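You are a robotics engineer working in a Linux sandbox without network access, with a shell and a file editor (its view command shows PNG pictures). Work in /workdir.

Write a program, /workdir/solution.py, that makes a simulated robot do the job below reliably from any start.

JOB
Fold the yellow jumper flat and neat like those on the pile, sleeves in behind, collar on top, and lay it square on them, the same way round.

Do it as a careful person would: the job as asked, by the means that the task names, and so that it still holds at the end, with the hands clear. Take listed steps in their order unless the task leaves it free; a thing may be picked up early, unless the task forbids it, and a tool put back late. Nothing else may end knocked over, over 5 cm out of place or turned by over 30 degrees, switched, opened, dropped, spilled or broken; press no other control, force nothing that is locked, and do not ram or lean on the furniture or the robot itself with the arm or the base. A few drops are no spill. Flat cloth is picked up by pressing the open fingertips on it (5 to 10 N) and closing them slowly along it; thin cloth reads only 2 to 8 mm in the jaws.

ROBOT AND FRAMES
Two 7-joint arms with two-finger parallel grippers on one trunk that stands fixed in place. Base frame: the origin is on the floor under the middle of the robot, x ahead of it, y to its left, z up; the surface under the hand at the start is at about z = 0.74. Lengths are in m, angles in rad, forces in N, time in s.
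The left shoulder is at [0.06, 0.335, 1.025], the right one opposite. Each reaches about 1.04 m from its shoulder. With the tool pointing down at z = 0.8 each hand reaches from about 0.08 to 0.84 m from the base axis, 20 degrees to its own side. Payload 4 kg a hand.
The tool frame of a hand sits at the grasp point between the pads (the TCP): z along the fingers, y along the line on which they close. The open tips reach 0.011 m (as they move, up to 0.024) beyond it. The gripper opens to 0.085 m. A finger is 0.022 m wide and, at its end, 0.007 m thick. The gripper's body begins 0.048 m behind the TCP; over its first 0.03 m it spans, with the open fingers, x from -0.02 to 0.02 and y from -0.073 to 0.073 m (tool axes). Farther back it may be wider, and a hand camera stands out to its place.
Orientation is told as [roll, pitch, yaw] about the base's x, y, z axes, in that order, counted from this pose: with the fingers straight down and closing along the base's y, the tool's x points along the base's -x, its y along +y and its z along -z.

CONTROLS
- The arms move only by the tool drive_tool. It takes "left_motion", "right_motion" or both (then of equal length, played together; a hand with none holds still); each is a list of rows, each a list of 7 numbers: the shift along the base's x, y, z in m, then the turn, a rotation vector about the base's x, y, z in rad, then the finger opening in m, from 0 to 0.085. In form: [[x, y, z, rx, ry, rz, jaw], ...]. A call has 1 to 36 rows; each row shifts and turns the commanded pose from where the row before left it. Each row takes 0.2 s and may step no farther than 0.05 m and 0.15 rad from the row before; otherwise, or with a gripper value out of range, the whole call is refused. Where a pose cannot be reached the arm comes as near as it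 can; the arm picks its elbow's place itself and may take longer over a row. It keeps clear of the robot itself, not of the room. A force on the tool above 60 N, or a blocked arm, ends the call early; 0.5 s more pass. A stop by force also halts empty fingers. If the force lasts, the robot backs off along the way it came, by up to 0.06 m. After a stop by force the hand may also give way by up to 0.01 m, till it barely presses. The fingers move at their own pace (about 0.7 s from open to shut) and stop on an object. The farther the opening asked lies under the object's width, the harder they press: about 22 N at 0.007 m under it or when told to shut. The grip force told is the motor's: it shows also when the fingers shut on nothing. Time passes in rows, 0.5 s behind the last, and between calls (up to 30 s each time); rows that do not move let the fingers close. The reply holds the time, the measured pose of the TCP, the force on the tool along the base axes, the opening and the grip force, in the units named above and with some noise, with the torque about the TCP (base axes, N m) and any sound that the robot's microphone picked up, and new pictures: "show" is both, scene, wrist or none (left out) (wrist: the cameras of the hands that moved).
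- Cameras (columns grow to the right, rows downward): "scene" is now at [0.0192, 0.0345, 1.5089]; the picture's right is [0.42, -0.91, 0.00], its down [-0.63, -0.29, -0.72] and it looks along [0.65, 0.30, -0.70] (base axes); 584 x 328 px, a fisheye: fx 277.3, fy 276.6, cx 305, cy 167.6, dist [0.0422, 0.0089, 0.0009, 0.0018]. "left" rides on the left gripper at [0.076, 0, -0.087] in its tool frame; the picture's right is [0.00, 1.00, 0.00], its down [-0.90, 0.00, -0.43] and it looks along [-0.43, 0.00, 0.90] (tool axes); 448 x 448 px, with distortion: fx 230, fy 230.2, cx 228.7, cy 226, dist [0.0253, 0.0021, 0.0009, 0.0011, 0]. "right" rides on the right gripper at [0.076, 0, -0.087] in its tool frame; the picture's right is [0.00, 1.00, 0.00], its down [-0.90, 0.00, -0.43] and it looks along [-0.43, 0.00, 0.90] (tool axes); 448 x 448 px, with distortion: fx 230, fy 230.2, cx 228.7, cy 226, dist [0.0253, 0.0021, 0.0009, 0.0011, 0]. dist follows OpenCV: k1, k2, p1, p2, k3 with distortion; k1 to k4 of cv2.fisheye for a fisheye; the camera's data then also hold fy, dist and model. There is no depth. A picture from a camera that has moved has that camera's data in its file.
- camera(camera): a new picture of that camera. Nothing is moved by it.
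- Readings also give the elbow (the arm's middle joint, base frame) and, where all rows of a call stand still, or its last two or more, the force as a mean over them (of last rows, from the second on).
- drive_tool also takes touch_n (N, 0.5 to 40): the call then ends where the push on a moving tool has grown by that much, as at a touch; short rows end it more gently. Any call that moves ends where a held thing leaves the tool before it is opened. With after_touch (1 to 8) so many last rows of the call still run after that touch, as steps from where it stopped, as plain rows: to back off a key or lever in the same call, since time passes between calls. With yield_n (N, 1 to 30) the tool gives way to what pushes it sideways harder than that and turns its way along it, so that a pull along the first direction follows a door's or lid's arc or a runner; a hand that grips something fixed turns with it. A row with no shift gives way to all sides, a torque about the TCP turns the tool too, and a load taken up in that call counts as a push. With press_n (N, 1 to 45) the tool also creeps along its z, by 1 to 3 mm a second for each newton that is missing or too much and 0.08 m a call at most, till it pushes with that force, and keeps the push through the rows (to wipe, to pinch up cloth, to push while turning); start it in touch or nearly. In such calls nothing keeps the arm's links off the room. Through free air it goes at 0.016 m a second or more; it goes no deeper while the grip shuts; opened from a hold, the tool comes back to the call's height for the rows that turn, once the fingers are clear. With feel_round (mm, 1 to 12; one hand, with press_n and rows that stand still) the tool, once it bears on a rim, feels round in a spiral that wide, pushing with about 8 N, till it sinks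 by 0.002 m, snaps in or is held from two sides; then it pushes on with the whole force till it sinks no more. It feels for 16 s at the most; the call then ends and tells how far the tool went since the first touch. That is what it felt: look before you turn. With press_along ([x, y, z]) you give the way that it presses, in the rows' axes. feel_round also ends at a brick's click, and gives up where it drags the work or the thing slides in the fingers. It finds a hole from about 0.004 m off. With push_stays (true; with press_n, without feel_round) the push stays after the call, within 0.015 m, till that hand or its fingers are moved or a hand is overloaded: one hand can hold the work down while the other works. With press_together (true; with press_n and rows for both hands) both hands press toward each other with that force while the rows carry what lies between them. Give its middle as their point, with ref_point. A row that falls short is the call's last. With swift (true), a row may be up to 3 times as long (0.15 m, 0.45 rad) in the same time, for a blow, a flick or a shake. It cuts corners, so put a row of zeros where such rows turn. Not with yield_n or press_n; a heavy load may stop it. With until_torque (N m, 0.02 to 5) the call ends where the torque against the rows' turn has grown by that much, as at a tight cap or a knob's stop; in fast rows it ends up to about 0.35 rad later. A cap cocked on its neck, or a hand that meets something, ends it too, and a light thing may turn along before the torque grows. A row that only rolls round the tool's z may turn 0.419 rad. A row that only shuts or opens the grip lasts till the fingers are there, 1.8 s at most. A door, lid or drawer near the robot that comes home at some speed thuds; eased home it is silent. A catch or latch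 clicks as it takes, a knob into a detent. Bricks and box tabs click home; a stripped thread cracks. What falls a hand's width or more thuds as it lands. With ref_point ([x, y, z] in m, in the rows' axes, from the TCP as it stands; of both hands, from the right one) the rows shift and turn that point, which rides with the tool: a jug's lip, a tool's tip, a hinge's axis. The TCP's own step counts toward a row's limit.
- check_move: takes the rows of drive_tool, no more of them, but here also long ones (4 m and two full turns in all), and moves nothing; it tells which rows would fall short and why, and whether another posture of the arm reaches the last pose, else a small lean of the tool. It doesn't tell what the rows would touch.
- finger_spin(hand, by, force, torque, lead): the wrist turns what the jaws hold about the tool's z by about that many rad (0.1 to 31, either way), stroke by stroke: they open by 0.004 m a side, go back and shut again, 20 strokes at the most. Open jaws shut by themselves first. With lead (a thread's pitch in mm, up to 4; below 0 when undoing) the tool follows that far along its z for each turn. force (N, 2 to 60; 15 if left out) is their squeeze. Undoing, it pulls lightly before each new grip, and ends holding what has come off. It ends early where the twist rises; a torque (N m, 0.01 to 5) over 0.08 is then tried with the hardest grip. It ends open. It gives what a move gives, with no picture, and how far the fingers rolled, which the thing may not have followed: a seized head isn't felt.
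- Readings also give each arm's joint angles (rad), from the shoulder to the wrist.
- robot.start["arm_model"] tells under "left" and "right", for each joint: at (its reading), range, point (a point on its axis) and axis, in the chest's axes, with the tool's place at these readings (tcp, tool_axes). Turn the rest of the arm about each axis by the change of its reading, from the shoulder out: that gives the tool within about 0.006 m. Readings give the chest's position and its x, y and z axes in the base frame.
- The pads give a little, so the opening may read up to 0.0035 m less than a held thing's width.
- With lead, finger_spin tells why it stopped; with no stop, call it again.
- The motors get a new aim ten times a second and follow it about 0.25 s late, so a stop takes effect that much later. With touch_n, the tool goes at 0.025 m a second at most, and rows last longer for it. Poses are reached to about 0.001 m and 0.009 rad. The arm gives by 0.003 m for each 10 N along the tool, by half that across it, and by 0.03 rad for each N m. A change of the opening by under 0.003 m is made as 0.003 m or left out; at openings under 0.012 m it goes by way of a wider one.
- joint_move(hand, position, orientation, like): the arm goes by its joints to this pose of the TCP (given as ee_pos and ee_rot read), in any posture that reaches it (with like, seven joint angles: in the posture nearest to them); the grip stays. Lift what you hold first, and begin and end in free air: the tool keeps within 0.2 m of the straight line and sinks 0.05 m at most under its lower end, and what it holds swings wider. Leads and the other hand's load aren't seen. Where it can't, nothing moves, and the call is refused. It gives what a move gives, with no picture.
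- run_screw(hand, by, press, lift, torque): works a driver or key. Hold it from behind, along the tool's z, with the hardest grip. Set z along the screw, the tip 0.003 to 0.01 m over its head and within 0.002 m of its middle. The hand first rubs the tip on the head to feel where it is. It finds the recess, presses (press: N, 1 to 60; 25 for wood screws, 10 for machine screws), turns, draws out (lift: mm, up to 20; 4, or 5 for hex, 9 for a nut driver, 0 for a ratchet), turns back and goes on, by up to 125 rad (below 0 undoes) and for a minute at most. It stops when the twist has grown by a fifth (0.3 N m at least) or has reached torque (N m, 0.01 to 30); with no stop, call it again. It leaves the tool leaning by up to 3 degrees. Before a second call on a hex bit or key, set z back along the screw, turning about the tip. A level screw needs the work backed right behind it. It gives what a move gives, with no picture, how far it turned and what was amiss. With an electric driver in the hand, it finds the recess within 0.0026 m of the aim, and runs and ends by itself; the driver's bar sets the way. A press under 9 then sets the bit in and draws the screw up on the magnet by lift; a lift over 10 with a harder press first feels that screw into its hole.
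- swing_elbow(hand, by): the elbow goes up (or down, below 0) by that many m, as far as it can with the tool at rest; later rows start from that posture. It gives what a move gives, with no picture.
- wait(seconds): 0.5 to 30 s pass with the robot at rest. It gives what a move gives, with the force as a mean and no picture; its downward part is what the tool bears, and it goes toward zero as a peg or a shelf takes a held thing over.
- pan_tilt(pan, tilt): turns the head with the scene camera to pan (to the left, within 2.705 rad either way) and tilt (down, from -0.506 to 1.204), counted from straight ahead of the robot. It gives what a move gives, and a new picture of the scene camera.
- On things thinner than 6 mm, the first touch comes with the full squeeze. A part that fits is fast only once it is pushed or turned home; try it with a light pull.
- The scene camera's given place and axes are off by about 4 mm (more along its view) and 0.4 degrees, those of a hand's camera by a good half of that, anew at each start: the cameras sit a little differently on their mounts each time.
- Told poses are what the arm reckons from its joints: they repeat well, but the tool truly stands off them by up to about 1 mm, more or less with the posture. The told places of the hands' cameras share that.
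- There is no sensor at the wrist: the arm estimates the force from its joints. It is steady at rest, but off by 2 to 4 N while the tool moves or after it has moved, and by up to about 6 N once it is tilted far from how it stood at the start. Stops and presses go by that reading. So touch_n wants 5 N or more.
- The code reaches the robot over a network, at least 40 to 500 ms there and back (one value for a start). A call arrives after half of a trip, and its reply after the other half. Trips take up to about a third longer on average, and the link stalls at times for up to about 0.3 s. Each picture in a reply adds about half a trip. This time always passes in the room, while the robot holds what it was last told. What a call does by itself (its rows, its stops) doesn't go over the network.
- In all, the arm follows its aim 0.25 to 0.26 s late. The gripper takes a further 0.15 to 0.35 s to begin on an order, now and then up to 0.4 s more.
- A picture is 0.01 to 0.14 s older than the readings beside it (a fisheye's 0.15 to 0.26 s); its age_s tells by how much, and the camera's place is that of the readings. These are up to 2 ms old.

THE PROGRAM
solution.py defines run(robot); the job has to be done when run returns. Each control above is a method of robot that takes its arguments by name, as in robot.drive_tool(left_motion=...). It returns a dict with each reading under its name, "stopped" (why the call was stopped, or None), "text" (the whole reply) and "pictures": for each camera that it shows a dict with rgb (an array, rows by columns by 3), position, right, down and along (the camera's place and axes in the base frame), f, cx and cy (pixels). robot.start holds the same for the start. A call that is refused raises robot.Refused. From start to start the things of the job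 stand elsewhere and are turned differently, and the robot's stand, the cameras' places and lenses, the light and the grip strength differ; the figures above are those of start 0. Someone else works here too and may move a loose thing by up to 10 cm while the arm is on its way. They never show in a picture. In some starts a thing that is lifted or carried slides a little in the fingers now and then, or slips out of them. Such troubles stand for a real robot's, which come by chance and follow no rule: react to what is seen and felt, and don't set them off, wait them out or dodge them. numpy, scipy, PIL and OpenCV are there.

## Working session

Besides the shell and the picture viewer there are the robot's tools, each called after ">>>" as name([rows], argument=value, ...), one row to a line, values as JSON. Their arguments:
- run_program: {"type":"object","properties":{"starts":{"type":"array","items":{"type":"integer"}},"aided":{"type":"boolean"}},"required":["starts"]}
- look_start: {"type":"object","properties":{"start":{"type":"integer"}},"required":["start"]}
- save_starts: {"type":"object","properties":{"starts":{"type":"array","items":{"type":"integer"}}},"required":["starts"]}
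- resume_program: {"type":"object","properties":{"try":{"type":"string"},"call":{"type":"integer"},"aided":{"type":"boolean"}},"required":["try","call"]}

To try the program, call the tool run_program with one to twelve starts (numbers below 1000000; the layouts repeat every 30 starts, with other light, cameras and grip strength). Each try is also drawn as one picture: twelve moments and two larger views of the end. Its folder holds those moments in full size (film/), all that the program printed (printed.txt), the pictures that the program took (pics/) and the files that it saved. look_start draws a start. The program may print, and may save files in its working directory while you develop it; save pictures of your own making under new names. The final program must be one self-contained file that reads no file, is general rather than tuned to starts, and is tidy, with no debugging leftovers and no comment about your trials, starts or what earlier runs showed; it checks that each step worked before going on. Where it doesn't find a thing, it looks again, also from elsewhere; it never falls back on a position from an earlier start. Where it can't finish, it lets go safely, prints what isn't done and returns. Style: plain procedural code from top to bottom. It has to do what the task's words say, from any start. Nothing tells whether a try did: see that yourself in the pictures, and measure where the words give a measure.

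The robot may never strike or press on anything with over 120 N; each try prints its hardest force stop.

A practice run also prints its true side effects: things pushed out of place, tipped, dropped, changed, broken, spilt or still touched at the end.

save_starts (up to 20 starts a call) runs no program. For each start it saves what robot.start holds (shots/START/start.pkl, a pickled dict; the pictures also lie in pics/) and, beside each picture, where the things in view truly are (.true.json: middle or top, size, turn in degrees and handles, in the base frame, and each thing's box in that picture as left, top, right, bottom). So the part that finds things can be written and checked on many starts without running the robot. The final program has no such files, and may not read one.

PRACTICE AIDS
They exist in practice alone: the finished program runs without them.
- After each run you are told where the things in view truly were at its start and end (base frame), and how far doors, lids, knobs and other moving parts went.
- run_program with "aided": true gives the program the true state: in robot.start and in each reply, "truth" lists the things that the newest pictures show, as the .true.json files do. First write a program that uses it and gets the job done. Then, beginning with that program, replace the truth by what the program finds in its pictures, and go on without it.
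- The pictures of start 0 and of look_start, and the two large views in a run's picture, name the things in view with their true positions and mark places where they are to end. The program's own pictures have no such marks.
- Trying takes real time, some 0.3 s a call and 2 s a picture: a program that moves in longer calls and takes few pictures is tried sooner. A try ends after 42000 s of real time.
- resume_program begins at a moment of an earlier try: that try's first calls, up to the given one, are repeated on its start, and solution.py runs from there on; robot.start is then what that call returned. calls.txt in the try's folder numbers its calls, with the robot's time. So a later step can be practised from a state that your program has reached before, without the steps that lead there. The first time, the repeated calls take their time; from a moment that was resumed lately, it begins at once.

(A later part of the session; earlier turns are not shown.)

```bash
cd /workdir; sed -n 980,1418p solution.py
```

```text
            pinch_end(cloth, taker, end_of(cloth, cloth.points[np.argmin(v)]), side)
            return length > 0.7 and v.min() < 0.08
    raise Setback("the trailing end does not show")


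def lay_by_cuffs(side):
    """Stretch the jumper between its cuffs and lay it down doubled, its top half underneath."""
    place = place_for_folding(side)
    path = [(0.24, 0.0, 0.58), (0.32, -0.08, 0.42), (0.32, -0.08, 0.335), (0.32, 0.14, 0.14), (0.32, 0.25, 0.06)]
    ways = {}
    for hand in HANDS:
        sign, here = side * SIGN[hand], job.position[hand]
        cuff = spot(place, sign * CUFF[0], CUFF[1])
        along_sleeve = heading(cuff - spot(place, sign * ARMHOLE[0], ARMHOLE[1]))
        twist = np.clip(wrap(along_sleeve + job.end_yaw[hand] - azimuth(hand, cuff)), -2.0, 2.0)
        heights = (max(here[2] - TABLE, 0.2), 0.6)
        ways[hand] = [pose(hand, here[:2], height, yaw_of(job.turn[hand])) for height in heights]
        for (u, v, height), turn in zip(path, [(twist_of(hand) + twist) / 2] + [twist] * 4):
            point = spot(place, sign * u, v)
            ways[hand].append(pose(hand, point, height, azimuth(hand, point) + turn))
        ways[hand] += [tips_at(hand, cuff, height, azimuth(hand, cuff) + twist) for height in (0.02, 0.004)]
    carry({hand: way[:4] for hand, way in ways.items()})
    carry({hand: way[4:] for hand, way in ways.items()})
    let_go(HANDS, 0.04)
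    job.middle = spot(place, 0, 0.12)


def open_by_cuffs(cloth, hand, end):
    """Take one end, pass from lowest end to lowest end until both cuffs are held, and lay them out."""
    side = 1 if job.pile[1] @ unit(job.pile[0]) > 0 else -1
    pinch_end(cloth, hand, end, side)
    for _ in range(4):
        if take_lowest_end(hand, side):
            return lay_by_cuffs(side)
        move({hand: [pose(hand, job.position[hand][:2], 0.12, yaw_of(job.turn[hand]))]})
        move({hand: [(None, None, WIDE_OPEN), (None, None, None), (None, None, None), parking(hand)]})
        hand = OTHER[hand]
    raise Setback("the cuffs were not found")


def open_out(cloth, hem, length):
    """Turn the lower half of the doubled jumper over by the hem's corners, as far as both hands reach."""
    sides, grips, travels = sides_of(hem), {}, {}
    for far in np.linspace(2 * length, length + 0.06, 30):
        if all(distance(hand, spot(hem, side * 0.111, -far)) < 0.96 for hand, side in sides.items()):
            break
    for hand, side in sides.items():
        point = spot(hem, side * 0.106, -0.026)
        grips[hand], travels[hand] = plan_grip(hand, point, hem[1], 0.038), spot(hem, side * 0.111, -far) - point
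        grips[hand].tilt = -0.04 * side * left_of(hem[1])
    pinch(grips, cloth)
    turn_over(grips, travels, roll=0.3)


def draw_out(hem, length):
    """Stroke the hem away from the collar until no pleat is left across the body."""
    slide((spot(hem, 0, -0.05), hem[1]), (spot(hem, 0, LENGTH - length - 0.035), hem[1]))


def choose_end(cloth, change_hands):
    """The hand and the end of cloth to begin with."""
    end = find_tip(cloth)
    hand = "left" if end[0][1] > cloth.points[:, 1].mean() else "right"
    if change_hands:
        far_end = end_of(cloth, cloth.points[np.argmax(np.linalg.norm(cloth.points - end[0], axis=1))])
        hand, end = min((OTHER[hand], end), (hand, far_end), key=lambda pair: distance(pair[0], pair[1][0]))
    return OTHER[hand] if distance(hand, end[0]) > 0.92 else hand, end


def lay_out():
    """Bring the jumper to lie flat and face down with its sleeves out.  Returns what is known of it."""
    laid, opened, stroked = False, False, 0.0
    for _ in range(18):
        try:
            cloth = look()
            hem = find_hem(cloth)
            if hem is not None and cloth.white.sum() * CELL ** 2 < 0.002:
                body, length = find_body(cloth, hem)
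                doubled = 0 < length < 0.26
                shoulders = (spot(hem, 0, -0.06), -hem[1]) if doubled else body
                if all(find_cuff(cloth, shoulders, side) for side in (1, -1)):
                    if doubled and not opened:
                        open_out(cloth, hem, length)
                        opened = True
                        continue
                    if max(0.26, stroked + 0.01) <= length < 0.352:
                        stroked = length
                        draw_out(hem, length)
                        continue
                    if length > 0.325:
                        return SimpleNamespace(cloth=cloth, body=body, length=length)
            # If it was laid down before, it has come down the wrong way round, so the hands change cuffs.
            hand, end = choose_end(cloth, laid)
            laid, opened, stroked = False, False, 0.0
            open_by_cuffs(cloth, hand, end)
            laid = True
        except Setback as setback:
            recover(setback)
    raise Setback("the jumper does not lie flat")


# ---------------------------------------------------------------- folding

def work_on(jumper, step, *arguments, last=False):
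    """Do a step on the flat jumper, again if it goes wrong, and map the jumper after all but the last."""
    for _ in range(3):
        outline = local(jumper.body, GRID[rim_of(jumper.cloth)])
        try:
            step(jumper, *arguments)
            done = True
        except Setback as setback:
            recover(setback)
            done = False
        if done and last:
            return
        jumper.cloth = look(0.42)
        body, fit = follow_body(jumper.body, outline, jumper.cloth, 0.016)
        if fit < 0.55:
            body, fit = follow_body(jumper.body, outline, jumper.cloth, 0.11)
        if fit < 0.4:
            raise Setback("the jumper has lost its shape")
        jumper.body = body
        if done:
            return
    raise Setback("a fold did not work")


def half_widths(jumper, side, levels):
    outward = side * left_of(jumper.body[1])
    return np.array([edge_along(jumper.cloth, spot(jumper.body, 0, v), outward) for v in levels])


def fold_line(v):
    """Where a side is folded at v; the fold bulges out beyond that between the grips."""
    return np.interp(v, [ARMHOLE[1], LENGTH], [FOLDED_HALF - 0.006, FOLDED_HALF - 0.01])


def fold_flap(jumper, side, v):
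    """Fold a side in by its edge at v."""
    outward, edge = side * left_of(jumper.body[1]), half_widths(jumper, side, [v])[0]
    u = min(edge, CHEST_HALF) - (0.022 if edge < CHEST_HALF + 0.02 else 0.028)
    point, travel = spot(jumper.body, side * u, v), -2 * max(u - fold_line(v), 0.005) * outward
    grips = {hand: plan_grip(hand, point, outward, 0.036) for hand in HANDS}
    hand = min(HANDS, key=lambda h: effort(h, grips[h]) + 0.3 * strain(h, point + travel))
    pinch({hand: grips[hand]}, jumper.cloth)
    turn_over({hand: grips[hand]}, {hand: travel}, 0.001)


def trim_side(jumper, side, first, allowed):
    """Fold a side in, from v = first down, where it is wider than allowed.  Returns whether it was."""
    levels = np.arange(first, jumper.length - 0.02, 0.01)
    widths = half_widths(jumper, side, levels)
    if widths.max() > allowed:
        widest = np.average(levels, weights=np.maximum(widths - widths.max() + 0.012, 0))
        work_on(jumper, fold_flap, side, min(widest, jumper.length - 0.035))
    return widths.max() > allowed


def flip_sleeve(jumper, side):
    """Turn a sleeve over at its root, and lay it taut down and across the back."""
    cuff = find_cuff(jumper.cloth, jumper.body, side)
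    if cuff is None:
        raise Setback("a cuff does not show")
    point, axis = spot(cuff, 0, -0.03), cuff[1]
    root = (spot(jumper.body, side * (2 * fold_line(0) - SHOULDER_POINT[0]), SHOULDER_POINT[1]), jumper.body[1])
    radius, across, down = 0.7 * SLEEVE, 0.068, 0.965 * SLEEVE
    path = [(radius * np.cos(angle), 0.61 * SLEEVE, 0.9 * radius * np.sin(angle)) for angle in (0.6, 1.2, 1.8, 2.35)]
    path += [(-1.5 * across, down - 0.04, 0.06), (-across, down, 0.007)]
    goal = spot(root, -side * across, down)
    ahead = unit(goal - root[0])
    swing = angle_between(-axis, ahead)
    grips = {hand: plan_grip(hand, point, axis, 0.044, yaw=azimuth(hand, goal) - swing / 2) for hand in HANDS}
    hand = min(HANDS, key=lambda h: effort(h, grips[h]) + strain(h, goal))
    pinch({hand: grips[hand]}, jumper.cloth)
    yaw = yaw_of(job.turn[hand])
    carry({hand: [tips_at(hand, point, 0.05, yaw, tilt_of(job.turn[hand]))]
           + [tips_at(hand, spot(root, side * u, v), height, yaw + share * swing, -0.4 * share ** 2 * ahead)
              for (u, v, height), share in zip(path, (0.1, 0.25, 0.4, 0.6, 0.85, 1))]})
    let_go([hand], 0.024, {hand: ahead})


def middle_of(jumper):
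    return spot(jumper.body, 0, LENGTH / 2), jumper.body[1]


def slide_body(jumper, goal):
    slide(middle_of(jumper), goal, lengthwise=True)
    jumper.body = (spot(goal, 0, -LENGTH / 2), goal[1])


def make_room(jumper):
    """Slide the flat jumper away from whatever lies too near for the fingers."""
    middle, flanks = middle_of(jumper), body_footprint(-LENGTH / 2)
    goal = better_place(middle, np.transpose(local(middle, jumper.cloth.points[::400])),
                        lambda frames: 20 * np.maximum(0.005 - room_for(frames, flanks), 0))
    if goal is not None:
        work_on(jumper, slide_body, goal)


def fold_sides(jumper):
    """Fold both sides and the sleeves onto the back, to the width of the pile."""
    for side in (1, -1):
        work_on(jumper, fold_flap, side, ARMHOLE[1])
        if trim_side(jumper, side, 0.23, FOLDED_HALF + 0.006):
            trim_side(jumper, side, 0.23, FOLDED_HALF + 0.014)
    for side in (1, -1):
        work_on(jumper, flip_sleeve, side)
    for side in (1, -1):
        trim_side(jumper, side, 0.06, FOLDED_HALF + 0.02)


def spine_of(jumper):
    """The frame of the middle of the narrow body, along the line between its two folds."""
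    levels = np.linspace(0.07, jumper.length - 0.025, 14)
    left, right = (half_widths(jumper, side, levels) for side in (1, -1))
    slope, offset = np.polyfit(levels - LENGTH / 2, (left - right) / 2, 1)
    return spot(jumper.body, offset, LENGTH / 2), turned(jumper.body[1], slope)


def fold_in_half(jumper):
    """Bring the shoulders over onto the hem, with a hand on either side of the collar."""
    cloth, middle = jumper.cloth, spine_of(jumper)
    axis = middle[1]
    top, hem = (np.median([edge_along(cloth, spot(middle, u, 0), s * axis) for u in (-0.04, 0, 0.04)]) for s in (-1, 1))
    widest = np.percentile(abs(local(middle, cloth.points)[0]), 99)
    if abs(top + hem - LENGTH) > 0.045 or widest > FOLDED_HALF + 0.025:
        raise Setback("the sides are not folded neatly")
    # The collar goes a little beyond the hem, to make up for the length that the fold takes.
    collar = hem + 0.01 + (LENGTH - top - hem) / 3
    v = 0.027 - np.mean([edge_along(cloth, spot(middle, u, 0), -axis) for u in (0.058, -0.058)])
    job.middle = spot(middle, 0, hem / 2)
    grips, goals, inward = {}, {}, {}
    for hand, side in sides_of(middle).items():
        grips[hand] = plan_grip(hand, spot(middle, side * 0.058, v), -axis, 0.038, dip=0.13)
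        goals[hand] = spot(middle, side * 0.062, collar - top - v)
        inward[hand] = -side * left_of(axis)
    # The hands keep apart by leaning outward; the more so if both cameras stand between them.
    facing = {hand: toward(grips[hand].yaw) @ inward[hand] > 0 for hand in HANDS}
    for hand in HANDS:
        grips[hand].tilt = (0.36 if all(facing.values()) else 0.25) * inward[hand]
    first = max(HANDS, key=lambda hand: facing[hand] + distance(hand, grips[hand].point))
    planned = grips[first].point
    pinch({first: grips[first]}, cloth)
    shift = grips[first].point - planned
    carry({first: [tips_at(first, grips[first].point, 0.012, yaw_of(job.turn[first]), 2 * grips[first].tilt)]})
    pinch({OTHER[first]: grips[OTHER[first]]}, cloth)
    carry({hand: [tips_at(hand, grip.point, 0.012, yaw_of(grip.turn), grip.tilt)] for hand, grip in grips.items()})
    turn_over(grips, {hand: goals[hand] + shift - grip.point for hand, grip in grips.items()}, 0.006)


def folding_trouble(frames):
    """How hard it is for both hands to bring the shoulders of the narrow body over onto its hem."""
    cost = 0.2 * (1 - frames[1] @ job.pile[1])
    for v, least, most in ((-0.15, 0.36, 0.67), (0.16, 0.4, 0.72)):
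        points = {hand: spot(frames, side * 0.06, v) for hand, side in sides_of(job.pile).items()}
        for hand, point in points.items():
            cost += 5 * (np.maximum(distance(hand, point) - most, 0) + np.maximum(least - distance(hand, point), 0))
        cost += 5 * np.maximum(0.09 - arm_gap(points["left"], points["right"]), 0)
    half = LENGTH / 2
    hands = footprint([(0.08, -half - HAND_ROOM), (0.11, -half), (0.11, half), (0.08, half + 0.03)])
    return cost + 20 * np.maximum(-room_for(frames, hands), 0)


def fold_to_packet(jumper):
    """Bring the narrow body to where both hands reach it, and fold it in half."""
    for _ in range(2):
        goal = better_place(middle_of(jumper), footprint([(FOLDED_HALF, -LENGTH / 2), (FOLDED_HALF, LENGTH / 2)]),
                            folding_trouble, 0.1 * np.arange(-9, 10))
        if goal is None:
            break
        work_on(jumper, slide_body, goal)
    work_on(jumper, fold_in_half, last=True)


# ---------------------------------------------------------------- onto the pile

def lifting_trouble(frames, half):
    """How hard it is for both hands to take a packet, half as long, by the sides of its collar end."""
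    v, points, cost = half - 0.045, {}, 0.2 * (1 - frames[1] @ job.pile[1])
    for hand, side in sides_of(job.pile).items():
        points[hand] = spot(frames, side * 0.065, v)
        places = np.column_stack([points[hand], np.full(len(points[hand]), TRAVEL)])
        cost += 8 * shortfall(hand, places, -LIFT_DIP * side * left_of(frames[1]))
        cost += 5 * np.maximum(0.32 - distance(hand, points[hand]), 0)
        fingers = [(side * (FOLDED_HALF + HAND_ROOM), v + along) for along in (-0.03, 0.02)]
        cost += 20 * np.maximum(-room_for(frames, fingers), 0)
    return cost + 5 * np.maximum(0.09 - arm_gap(points["left"], points["right"]), 0)


def lift_packet(cloth, packet, dip):
    """Take the packet by both sides of its collar end, and check that the hem comes up too."""
    frame, axis, half = packet.frame, packet.frame[1], packet.length / 2
    sides, grips = sides_of(job.pile), {}
    for hand, side in sides.items():
        start, outward = spot(frame, 0, half - 0.045), side * left_of(axis)
        point = start + (edge_along(cloth, start, outward) - 0.019) * outward
        grips[hand] = plan_grip(hand, point, outward, 0.042, False, dip)
        grips[hand].tilt = -dip * outward
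    pinch(grips, cloth)
    lifted = carry({hand: [tips_at(hand, grip.point - 0.04 * axis, 0.06, yaw_of(grip.turn), grip.tilt + 0.15 * axis)]
                    for hand, grip in grips.items()}, show="wrist")
    for hand, grip in grips.items():
        u, v = np.mgrid[-0.03:0:8j, 0.028:0.04:4j]
        corner = grip.point + spot((np.zeros(2), axis), sides[hand] * u, v)
        left = (sort_colours(colours(lifted["pictures"][hand], corner, TABLE + 0.003)) == CLOTH).mean()
        if left > 0.5 and lifted[hand + "_finger_gap"] < 0.0058:
            move({h: [tips_at(h, g.point, 0.008, yaw_of(g.turn), g.tilt)] for h, g in grips.items()})
            raise Setback("the hem has stayed on the table")
    return grips


def lay_on_pile(packet, grips):
    """Carry the hanging packet over, set its fold on the pile's edge and lay it down toward the collar."""
    turn = angle_between(packet.frame[1], job.pile[1])
    places = {hand: local(packet.frame, grip.point) for hand, grip in grips.items()}
    # The less the hands are pitched, the farther the packet hangs out behind them.
    for back, pitch in ((0.075, 0.7), (0.06, 0.5), (0.045, 0.2), (0.03, 0.0), (0.015, 0.0)):
        if max(distance(hand, spot(job.pile, u, -back)) for hand, (u, v) in places.items()) < 1.02:
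            break
    ways = {}
    for hand, grip in grips.items():
        u, v = places[hand]
        hanging, yaw = PILE_HEIGHT + v + packet.length / 2 - 0.025 * (0.7 - pitch), yaw_of(grip.turn)
        u -= 0.001 * np.sign(u)
        ways[hand] = [tips_at(hand, spot(packet.frame, u, v - 0.08), hanging + 0.04, yaw,
                              grip.tilt + pitch * packet.frame[1])]
        for along, height, lean in ((-back - 0.005, hanging + 0.04, pitch), (-back, hanging, pitch),
                                    (max(v - 0.045, -back), PILE_HEIGHT + 0.07, 0.65 * pitch),
                                    (v + 0.002, PILE_HEIGHT + 0.006, 0)):
            ways[hand].append(tips_at(hand, spot(job.pile, u, along), height, yaw + turn,
                                      turned(grip.tilt, turn) + lean * job.pile[1]))
    job.over_pile = True
    carry({hand: way[:2] for hand, way in ways.items()})
    carry({hand: way[2:] for hand, way in ways.items()})
    let_go(HANDS, 0.035)


def take_to_pile(axis):
    """Bring the packet to where both hands reach it, and lay it on the pile.  Returns how it was measured."""
    slides = misses = 0
    while misses < 3:
        cloth = look(0.3, TABLE + 0.012)
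        packet = measure_packet(cloth, axis)
        half = packet.length / 2
        goal = better_place(packet.frame, [(u * FOLDED_HALF, v * half) for u in (-1, 0, 1) for v in (-1, 0, 1)],
                            lambda frames: lifting_trouble(frames, half), 0.1 * np.arange(-9, 10))
        if goal is not None and slides < 3:
            slide(packet.frame, goal)
            axis, slides = goal[1], slides + 1
            continue
        measure_pile(job.pile[0])
        try:
            grips = lift_packet(cloth, packet, LIFT_DIP + 0.06 * misses)
        except Setback as setback:
            recover(setback)
            axis, misses = packet.frame[1], misses + 1
            continue
        lay_on_pile(packet, grips)
        return packet
    raise Setback("the packet could not be lifted")


def pat_down(packet):
    """Press the bulging fold and the sides flat with the open fingertips."""
    park()
    hand, axis = min(HANDS, key=lambda h: distance(h, job.pile[0])), job.pile[1]
    pats = [(u, 0.028 - packet.length / 2, left_of(axis)) for u in (-0.025, 0.025)]
    pats += [(u, -0.02, axis) for u in (0.055, -0.055)]
    for u, v, line in pats:
        grip = plan_grip(hand, spot(job.pile, u, v), line, 0.075, False, 0.0, floor=PILE_HEIGHT + 0.008)
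        press_on({hand: grip}, PAT, hover({hand: grip}))
        move({hand: [(job.position[hand] + [0, 0, up], None, None) for up in (0, 0.02, 0.08)]})


def square_up(packet):
    """Check how the packet lies on the pile, and slide it square if it is a little off."""
    for slides_left in (2, 1, 0):
        park()
        band, knit = find_band(picture_from_above(job.pile[0], 0.38), PILE_TOP + 0.015, job.pile[0])
        if band is None:
            raise Setback("the jumper does not lie neatly on the pile")
        # The packet's direction is taken halfway between that of its band and that of its outline.
        axis = turned(band[1] * np.sign(band[1] @ job.pile[1]), -packet.slant / 2)
        frame = (band[0] - spot((np.zeros(2), axis), *packet.band), axis)
        offset, turn = np.abs(local(job.pile, frame[0])).max(), abs(angle_between(axis, job.pile[1]))
        overhang = np.percentile(np.abs(local(job.pile, knit)).max(0), 99.5) - FOLDED_HALF
        # A long slide would take the pile along.
        if offset < 0.011 and turn < 0.12 or offset > 0.035 or not slides_left:
            break
        park()
        slide(frame, job.pile, PILE_HEIGHT)
    if offset > 0.018 or turn > 0.15 or overhang > 0.018:
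        raise Setback("the jumper does not lie square on the pile")


def clear_pile():
    """Take the jumper back to the table if it lies on the pile."""
    park()
    cloth = find_cloth([scene_picture(job.pile[0])])
    if cloth is None or np.abs(local(job.pile, cloth.points)).max(0).min() < 2 * FOLDED_HALF:
        hand = min(HANDS, key=lambda h: distance(h, job.pile[0]))
        across = left_of(toward(azimuth(hand, job.pile[0])))
        try:
            pinch({hand: plan_grip(hand, job.pile[0], across, 0.05, False, 0.0, floor=PILE_HEIGHT + 0.006)})
            carry({hand: [pose(hand, job.pile[0], 0.3, yaw_of(job.turn[hand]))]}, step=0.02)
            put_down()
        except Setback as setback:
            recover(setback)
    job.over_pile = False


def run(robot):
    job.robot, job.position, job.turn, job.end_yaw, job.over_pile = robot, {}, {}, {}, False
    job.opening = {hand: WIDE_OPEN for hand in HANDS}
    take_readings(robot.start)
    job.middle = (job.position["left"][:2] + job.position["right"][:2]) / 2
    try:
        survey()
    except Setback as setback:
        print("Not done:", setback)
        return
    for _ in range(4):
        try:
            if job.over_pile:
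                clear_pile()
            jumper = lay_out()
            make_room(jumper)
            fold_sides(jumper)
            fold_to_packet(jumper)
            packet = take_to_pile(jumper.body[1])
            pat_down(packet)
            square_up(packet)
            print("The jumper lies folded on the pile.")
            break
        except Setback as setback:
            recover(setback)
    else:
        print("Not done: the jumper does not lie folded on the pile.")
    park()
```

```bash
cd /workdir; ls runs | tail -30; ls runs/024* | head -40; cat /tmp/x.py; cat dev/build.py; cat dev/src/0_dev.py; cat dev/m.py; cat dev/fin.py
```

```text
017_start178
018_start169
019_start169
020_start169
021_start171
022_start171
023_start180
023_start182
023_start184
023_start187
023_start189
023_start191
023_start194
023_start196
023_start200
023_start205
023_start207
023_start209
024_start211
024_start213
024_start215
024_start216
024_start218
024_start223
024_start224
024_start225
024_start227
024_start232
024_start236
024_start254
runs/024_start211:
calls.txt
film
film.png
pics
printed.txt
solution.py

runs/024_start213:
calls.txt
film
film.png
pics
printed.txt
solution.py

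runs/024_start215:
calls.txt
film
film.png
pics
printed.txt
solution.py

runs/024_start216:
calls.txt
film
film.png
pics
printed.txt
solution.py

runs/024_start218:
calls.txt
film
film.png
pics
printed.txt
solution.py

import sys,glob,json,numpy as np; sys.path.insert(0,'/workdir/dev'); sys.path.insert(0,'/workdir'); import cam, solution as S
from types import SimpleNamespace as N
S.job.table=np.ones(S.GRID.shape[:2],bool)
def L(f):
    p=cam.load(f)
    for k in ('position','right','down','along'): p[k]=np.array(p[k])
    return p
PILES=dict(a.split(':') for a in "180:.539,.082,-74 182:.63,-.343,-100 184:.536,-.083,-91 187:.595,-.391,-77 189:.374,.22,-93 191:.449,-.005,-91 194:.74,.49,95 196:.505,-.406,-87 200:.487,.026,-55 205:.536,-.478,-59 207:.516,-.029,-86 209:.553,-.028,-70 211:.512,-.242,-87 213:.515,.145,-77 215:.604,.484,70 216:.471,-.343,-113 218:.576,-.051,-61 223:.451,.055,-97 224:.74,.49,95 225:.571,.061,-72 227:.691,.31,86 232:.385,-.313,-82 236:.575,-.008,-107 254:.74,.49,95".split())
for d in sorted(glob.glob('runs/02[34]_start*')):
    s=d.split('start')[1]; x,y,yaw=map(float,PILES[s].split(',')); S.job.pile=(np.array([x,y]),S.toward(np.radians(yaw+90)))
    fs=sorted(glob.glob(d+'/pics/*.png')); i=max(k for k,f in enumerate(fs) if 'scene' in f)
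    p=L(fs[i+1]); S.job.table=np.linalg.norm(S.GRID-p['position'][:2],axis=-1)<0.22; S.job.pile=(np.array([2.,2.]),S.job.pile[1]) if np.linalg.norm(p['position'][:2]-[x,y])>0.36 else S.job.pile
    c=S.find_cloth([p],S.TABLE+0.012)
    try: pk=S.measure_packet(c,S.job.pile[1])
    except S.Setback as e: print(s,e,fs[i+1][-14:],len(c.points)*4e-6); continue
    u,v=S.local(pk.frame,c.points); w=np.ptp(np.percentile(u,[.5,99.5]))+.002
    print(s,'size %.0f x %.0f band u %+.0f v %+.0f slant %+.3f collar %+.0f'%(1000*w,1000*pk.length,*1000*pk.band,pk.slant,1000*(pk.band[0]+.09*pk.slant)))
import sys,glob,re
src=''.join(open(f).read() for f in sorted(glob.glob('/workdir/dev/src/[1-9]_*.py')))
if len(sys.argv)>1 and sys.argv[1]=='final':
    src=''.join(l for l in src.splitlines(True) if not l.rstrip().endswith('#DEV'))
else:
    src=src.replace('job = SimpleNamespace()\n','job = SimpleNamespace()\n'+open('/workdir/dev/src/0_dev.py').read(),1)
open(sys.argv[2] if len(sys.argv)>2 else '/workdir/solution.py','w').write(src)
import time, json, sys, traceback  #DEV
np.set_printoptions(precision=3, suppress=True)  #DEV
DEV = SimpleNamespace(t0=time.time(), n=0, V={}, attempt=-1, shows=dict(lay_by_cuffs="scene", lay_on_pile="scene", fold_in_half="scene", put_down="scene", clear_pile="scene"))  #DEV
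def log(*a): print(*[round(x, 4) if isinstance(x, float) else x for x in a], file=open('log.txt', 'a'))  #DEV
def caller(): return next((f.name for f in traceback.extract_stack()[::-1] if f.name not in ('caller', 'move', 'note', 'keep', 'carry', 'rise', 'scene_picture', 'picture_from_above', 'snap') and f.name[0] != '<'), '')  #DEV
def keep(p, label):  #DEV
    DEV.n += 1; name = '%03d_%s_%s' % (DEV.n, caller(), label); log('  pic', name)  #DEV
    cv2.imwrite(name + '.png', np.ascontiguousarray(p['rgb'][..., ::-1]))  #DEV
    json.dump({k: (v.tolist() if hasattr(v, 'tolist') else v) for k, v in p.items() if k != 'rgb'}, open(name + '.json', 'w'))  #DEV
def note(r, hands):  #DEV
    log('%s t=%.1f real=%.0f %s' % (caller(), r['time_s'], time.time() - DEV.t0, r['stopped'] or ''), *['| %s %s err %.3f F%s gap %.1f/%.0f j%s' % (h[0], np.array(r[h + '_ee_pos']), np.linalg.norm(job.position[h] - r[h + '_ee_pos']), np.round(r[h + '_force']).astype(int).tolist(), 1000 * r[h + '_finger_gap'], r[h + '_finger_force'], np.round(r[h + '_joint angles'], 1).tolist()) for h in hands], *[l for l in r['text'].split('\n') if 'short' in l or 'sound' in l or 'thud' in l])  #DEV
    for c, p in r.get('pictures', {}).items(): keep(p, c)  #DEV
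def draw(cloth):  #DEV
    np.savez_compressed('%03d_cloth' % DEV.n, mask=cloth.mask, chart=cloth.chart.astype(np.int8), white=cloth.white)  #DEV
def snap(label): keep(job.robot.camera(camera='scene')['pictures']['scene'], label)  #DEV
KEYS = {0: [0.539, 0.083, 16.0], 1: [0.511, -0.242, 3.0], 2: [0.63, -0.343, -9.0], 3: [0.515, 0.145, 13.0], 4: [0.536, -0.083, -1.0], 5: [0.604, 0.484, 160.0], 6: [0.471, -0.343, -23.0], 7: [0.595, -0.391, 13.0], 8: [0.576, -0.051, 29.0], 9: [0.374, 0.22, -3.0], 10: [0.593, -0.241, 27.0], 11: [0.449, -0.005, -1.0], 12: [0.465, -0.298, 6.0], 13: [0.451, 0.055, -7.0], 14: [0.74, 0.49, 185.0], 15: [0.571, 0.061, 18.0], 16: [0.505, -0.405, 4.0], 17: [0.691, 0.31, 176.0], 18: [0.476, -0.271, 3.0], 19: [0.496, -0.381, -3.0], 20: [0.487, 0.026, 35.0], 21: [0.439, -0.401, -3.0], 22: [0.385, -0.313, 8.0], 23: [0.572, -0.099, -2.0], 24: [0.662, -0.326, 32.0], 25: [0.536, -0.477, 31.0], 26: [0.575, -0.008, -17.0], 27: [0.516, -0.028, 4.0], 28: [0.464, -0.235, -5.0], 29: [0.553, -0.028, 20.0]}  #DEV
def variant():  #DEV
    k = min(KEYS, key=lambda k: np.linalg.norm(job.pile[0] - KEYS[k][:2]) + 0.1 * abs(wrap(heading(job.pile[1]) - np.radians(KEYS[k][2]))))  #DEV
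    return dict(VARIANTS.get(k, {}), layout=k)  #DEV
def heights():  #DEV
    for t in job.reply.get("truth") or []:  #DEV
        if t["name"] == "yellow jumper": log("HEIGHT top %.3f centre %.3f" % (t["top_z"] - TABLE, t["centre"][2] - TABLE))  #DEV
def side_views():  #DEV
    picture_from_above(job.pile[0], 0.3); heights(); log("truth", job.reply.get("truth")); park()  #DEV
    hand = max(HANDS, key=lambda h: distance(h, job.pile[0]))  #DEV
    if not 0.62 < distance(hand, job.pile[0]) < 1.1: return  #DEV
    yaw = azimuth(hand, job.pile[0]); p = job.pile[0] - 0.17 * toward(yaw)  #DEV
    move({hand: [pose(hand, p, 0.3, yaw, 1.0 * toward(yaw)), pose(hand, p, 0.09, yaw, 1.15 * toward(yaw)), (None, None, None)]}, show="wrist")  #DEV
    park()  #DEV
#!/usr/bin/env python3
# montage: m.py out cols scale files...
import sys,cv2,numpy as np,os
out,cols,sc=sys.argv[1],int(sys.argv[2]),float(sys.argv[3])
ims=[]
for f in sys.argv[4:]:
    im=cv2.imread(f); im=cv2.resize(im,None,fx=sc,fy=sc,interpolation=cv2.INTER_CUBIC if sc>1 else cv2.INTER_AREA)
    p=f.split('/'); cv2.putText(im,(p[1] if len(p)>2 else '')+' '+p[-1][:-4],(3,14),0,0.45,(0,0,255),1); ims.append(im)
H=max(i.shape[0] for i in ims);W=max(i.shape[1] for i in ims)
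ims=[cv2.copyMakeBorder(i,0,H-i.shape[0],0,W-i.shape[1],0) for i in ims]
ims+=[ims[0]*0]*(-len(ims)%cols)
cv2.imwrite(out,np.vstack([np.hstack(ims[i:i+cols]) for i in range(0,len(ims),cols)]))
#!/usr/bin/env python3
# fin.py run start:x,y,yaw ... : last picture rectified in the true pile frame, with measures
import sys,glob,cv2,numpy as np; sys.path.insert(0,'/workdir/dev'); import cam
run=sys.argv[1]; ims=[]; half=.135; px=380
for a in sys.argv[2:]:
    s,r=a.split(':'); x,y,yaw=map(float,r.split(',')); f=sorted(glob.glob(f'runs/{run}_start{s}/pics/*.png'))[-1]; p=cam.load(f)
    ax=np.array([np.cos(np.radians(yaw+90)),np.sin(np.radians(yaw+90))]); lf=np.array([-ax[1],ax[0]])
    t=np.linspace(half,-half,px); V,U=np.meshgrid(t,t,indexing='ij'); P=np.array([x,y])+V[...,None]*ax+U[...,None]*lf
    uv=cam.project(p,np.dstack([P,V*0+.806])).astype(np.float32); rgb=cv2.remap(p['rgb'],uv[...,0],uv[...,1],cv2.INTER_CUBIC)
    R,G,B=np.moveaxis(cv2.GaussianBlur(rgb.astype(np.float32),(0,0),1.5),-1,0); m=((R>1.0*G)&(R>60)).astype(np.uint8)
    m=cv2.morphologyEx(m,cv2.MORPH_CLOSE,np.ones((15,15))); n,l=cv2.connectedComponents(m); m=l==l[px//2,px//2]
    e=1000*np.r_[np.percentile(U[m],[0.1,99.9]),np.percentile(V[m],[0.1,99.9])]
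    print(s,'u %.0f..%.0f v %.0f..%.0f'%tuple(e),'size %.0f x %.0f'%(e[1]-e[0],e[3]-e[2]))
    im=cv2.convertScaleAbs(rgb[...,::-1].copy(),alpha=140/max(np.median(rgb[...,1]),60)); k=lambda x:int((half-x)/2/half*(px-1))
    for w,c in ((.085,(255,0,0)),(.11,(0,0,255))):
        for q in (-w,w):
            for j in range(k(w),k(-w),10): cv2.line(im,(k(q),j),(k(q),j+2),c,1); cv2.line(im,(j,k(q)),(j+2,k(q)),c,1)
    cv2.putText(im,s,(4,14),0,.5,(0,0,255),1); ims.append(im)
ims+=[ims[0]*0]*(-len(ims)%4); cv2.imwrite('/tmp/c.png',np.vstack([np.hstack(ims[i:i+4]) for i in range(0,len(ims),4)]))
```

```bash
cd /workdir; for s in 024_start224 024_start254 023_start194; do echo $s; ls runs/$s/pics/*.png | tail -22 | xargs -n1 basename | tr '\n' ' '; echo; done; python3 dev/m.py /tmp/a.png 5 0.75 $(for s in 024_start224 024_start254 023_start194; do ls runs/$s/pics/*.png | grep -v scene | tail -15; done)
```

```text
024_start224
137_left.png 139_left.png 147_scene.png 148_scene.png 149_left.png 151_left.png 161_right.png 180_scene.png 181_scene.png 182_left.png 184_left.png 186_left.png 186_right.png 192_left.png 192_right.png 198_left.png 204_left.png 212_left.png 221_left.png 229_left.png 232_left.png 238_left.png 
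024_start254
139_left.png 142_left.png 150_scene.png 151_scene.png 152_left.png 154_right.png 163_left.png 177_scene.png 178_scene.png 179_left.png 182_left.png 184_left.png 184_right.png 190_left.png 190_right.png 196_left.png 204_left.png 211_left.png 217_left.png 224_left.png 226_left.png 232_left.png 
023_start194
137_scene.png 138_scene.png 139_left.png 141_right.png 150_scene.png 151_scene.png 152_left.png 154_left.png 162_right.png 173_scene.png 174_scene.png 175_left.png 177_left.png 179_left.png 179_right.png 185_left.png 185_right.png 191_left.png 199_left.png 207_left.png 212_left.png 220_left.png 
```

View /tmp/a.png

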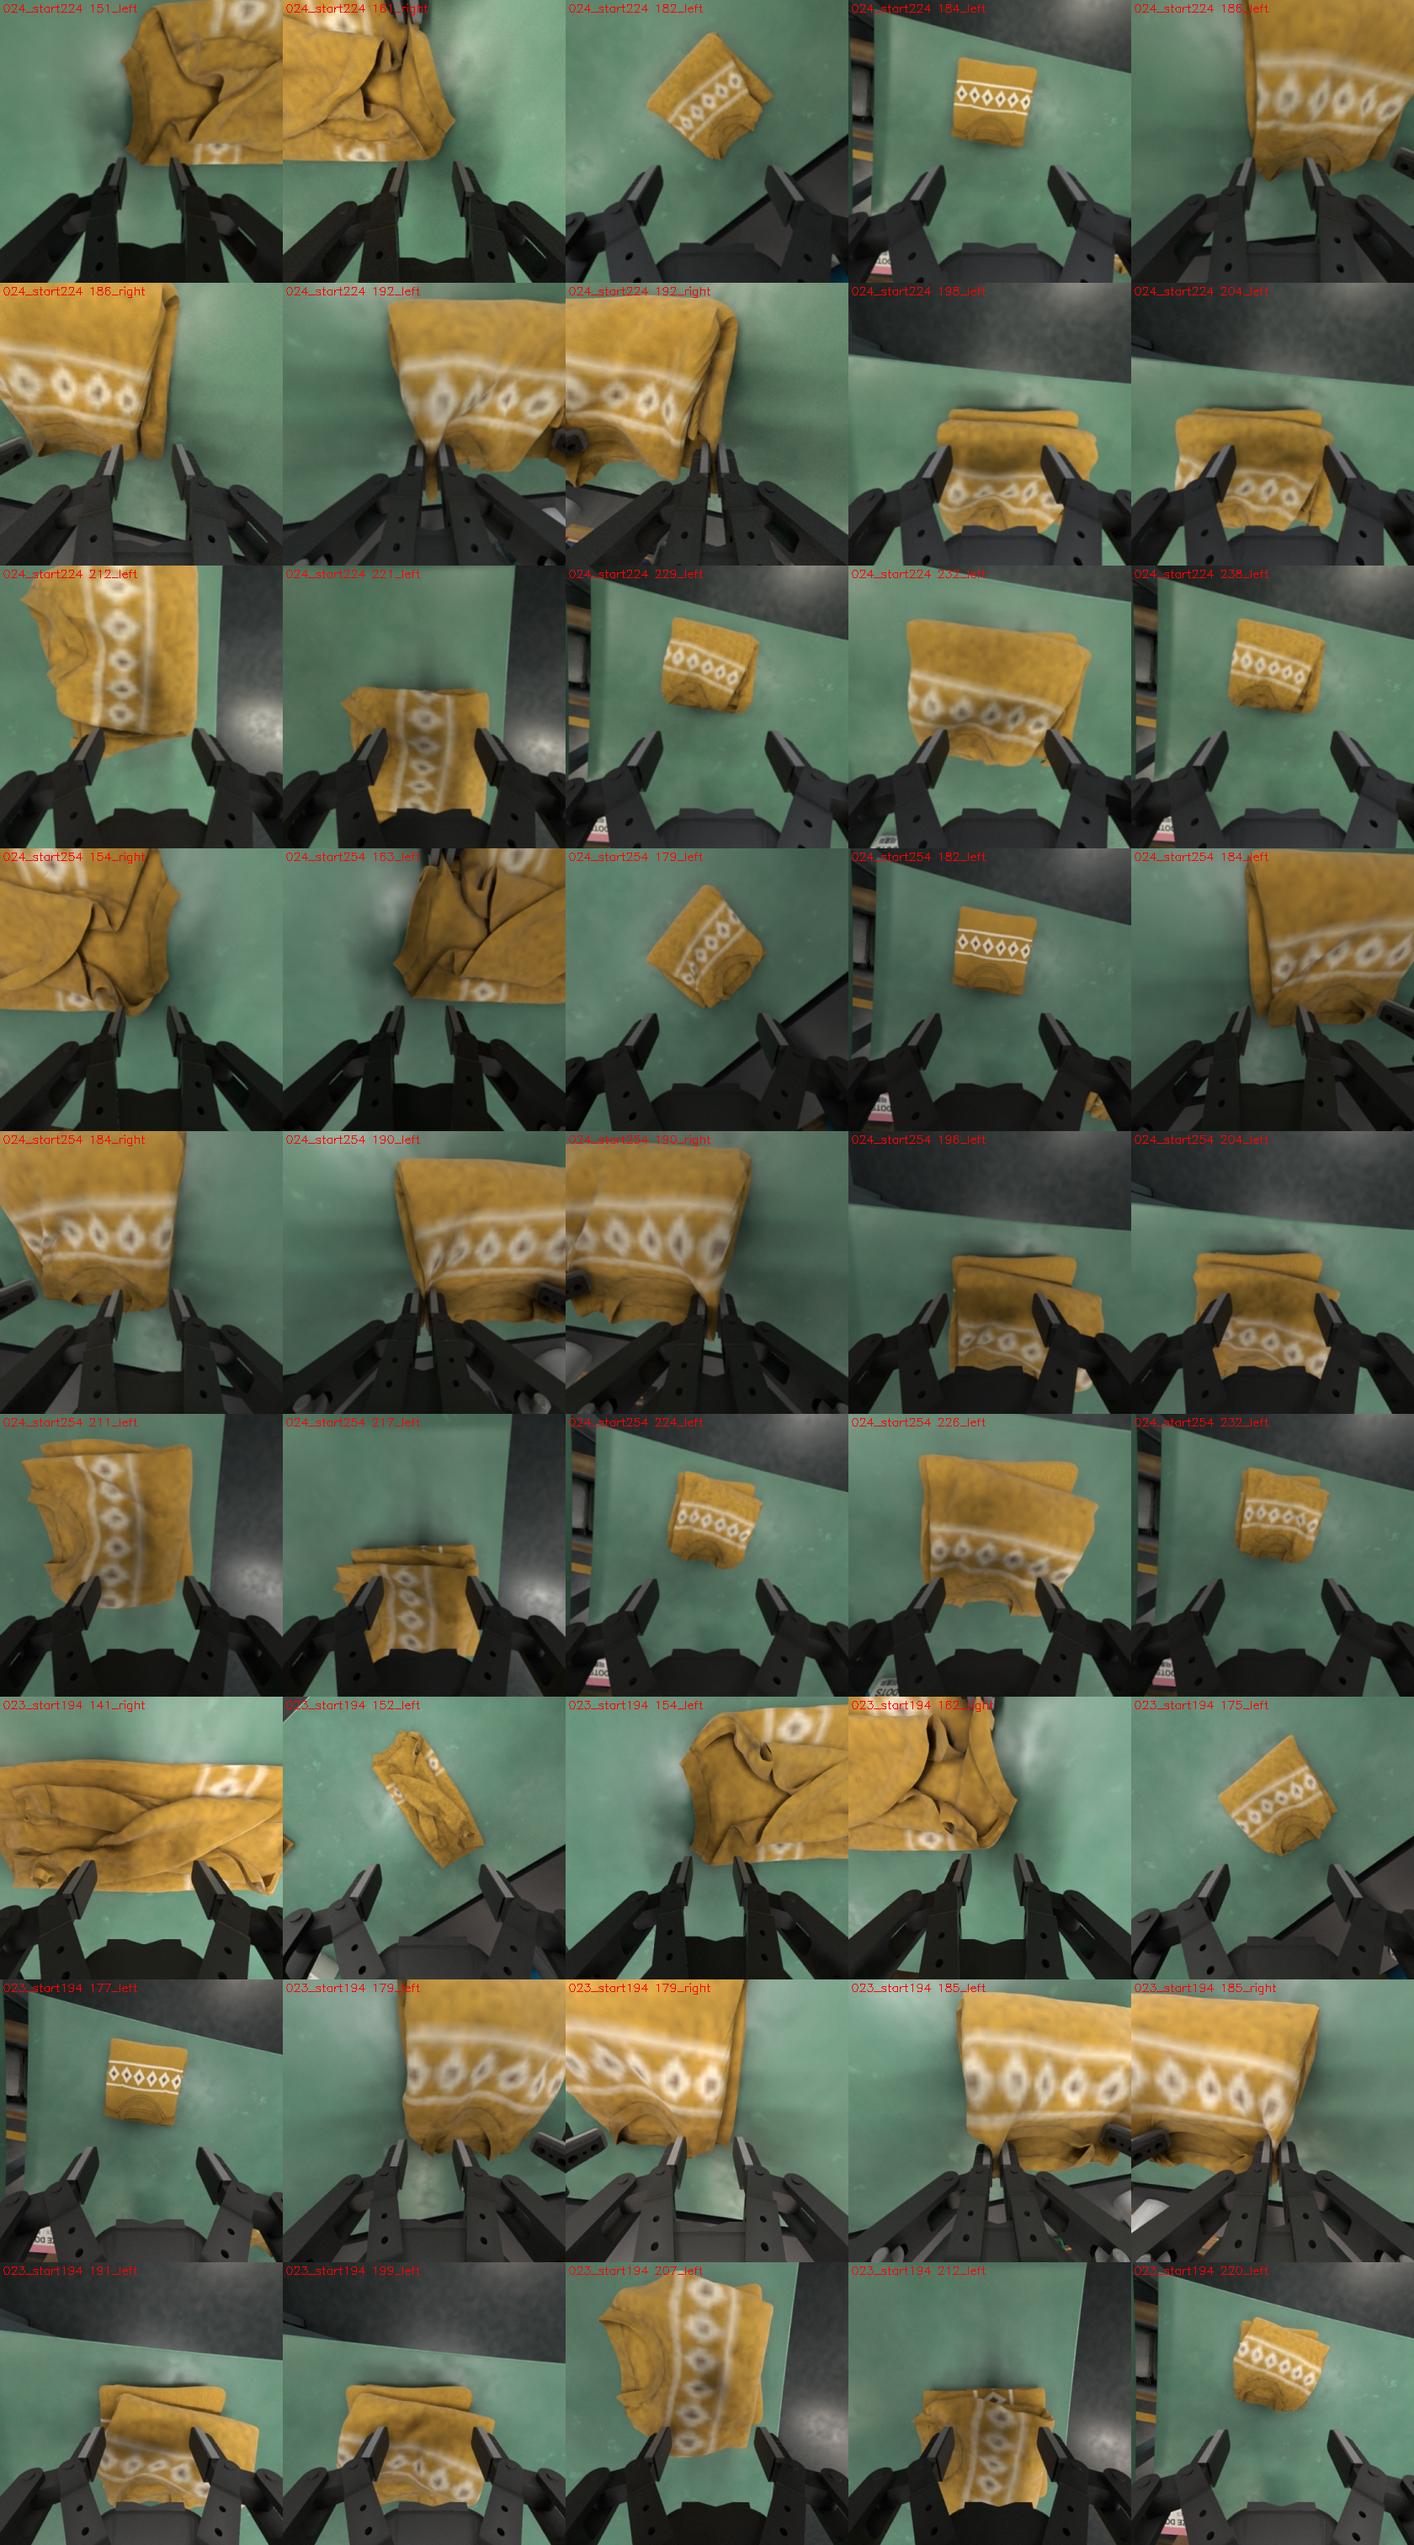

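```bash
cd /workdir; sed -n 145,185p runs/024_start224/calls.txt | cut -c1-420; cat dev/cam.py; cat runs/024_start224/pics/151_left.json
```

```text
145 368.4 s drive_tool
146 369.4 s drive_tool
147 371.6 s drive_tool
148 375.0 s drive_tool
149 378.5 s drive_tool
150 383.3 s drive_tool
151 384.6 s pan_tilt
152 385.2 s camera
153 389.4 s drive_tool
154 393.2 s drive_tool
155 396.2 s drive_tool
156 399.6 s drive_tool
157 403.3 s drive_tool
158 405.0 s drive_tool
159 412.3 s drive_tool
160 413.3 s drive_tool
161 419.2 s drive_tool
162 421.2 s drive_tool
163 426.4 s drive_tool
164 428.3 s drive_tool
165 432.1 s drive_tool
166 438.1 s drive_tool
167 441.8 s drive_tool
168 443.3 s drive_tool
169 444.3 s drive_tool
170 445.9 s drive_tool
171 447.5 s drive_tool
172 449.2 s drive_tool
173 451.8 s drive_tool
174 453.3 s drive_tool
175 454.3 s drive_tool
176 455.3 s drive_tool
177 456.2 s drive_tool
178 457.2 s drive_tool
179 458.8 s drive_tool
180 460.6 s drive_tool
181 464.2 s drive_tool
182 465.9 s drive_tool
183 466.8 s drive_tool
184 467.8 s drive_tool
185 468.9 s drive_tool
import numpy as np, cv2, json, pickle
def project(pic, P):
    P=np.asarray(P,float)-np.asarray(pic['position'])
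    x,y,z=P@np.asarray(pic['right']),P@np.asarray(pic['down']),P@np.asarray(pic['along'])
    k=pic['dist']
    if pic['model']=='fisheye':
        r=np.hypot(x,y)+1e-12; t=np.arctan2(r,z); t2=t*t
        s=t*(1+t2*(k[0]+t2*(k[1]+t2*(k[2]+t2*k[3]))))/r
        u,v=x*s,y*s; bad=t>1.4
    else:
        bad=z<1e-3; z=np.maximum(z,1e-3); x,y=x/z,y/z; r2=x*x+y*y
        s=1+r2*(k[0]+r2*(k[1]+r2*k[4]))
        u=x*s+2*k[2]*x*y+k[3]*(r2+2*x*x); v=y*s+k[2]*(r2+2*y*y)+2*k[3]*x*y
        bad|=r2>4
    return np.stack([np.where(bad,-1e4,u*pic['f']+pic['cx']),np.where(bad,-1e4,v*pic['fy']+pic['cy'])],-1)
def ortho(pic,z,x0=0.1,x1=1.1,y0=-0.8,y1=1.1,res=0.002):
    xs=np.arange(x1,x0,-res); ys=np.arange(y1,y0,-res)
    X,Y=np.meshgrid(xs,ys,indexing='ij')
    uv=project(pic,np.stack([X,Y,X*0+z],-1)).astype(np.float32)
    return cv2.remap(pic['rgb'],uv[...,0],uv[...,1],cv2.INTER_CUBIC)
def load(path):
    d=json.load(open(path.replace('.png','.json'))); d['rgb']=cv2.imread(path)[...,::-1].copy(); return d
def save(path,rgb): cv2.imwrite(path,np.ascontiguousarray(rgb[...,::-1]))
{"position": [0.6992, -0.0094, 0.9023], "right": [-0.9915, 0.0106, 0.1301], "down": [0.0557, 0.9358, 0.3482], "along": [-0.1181, 0.3525, -0.9283], "f": 230.0, "cx": 228.7, "cy": 226.0, "fy": 230.2, "dist": [0.0253, 0.0021, 0.0009, 0.0011, 0], "model": "radial", "age_s": 0.043}
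```

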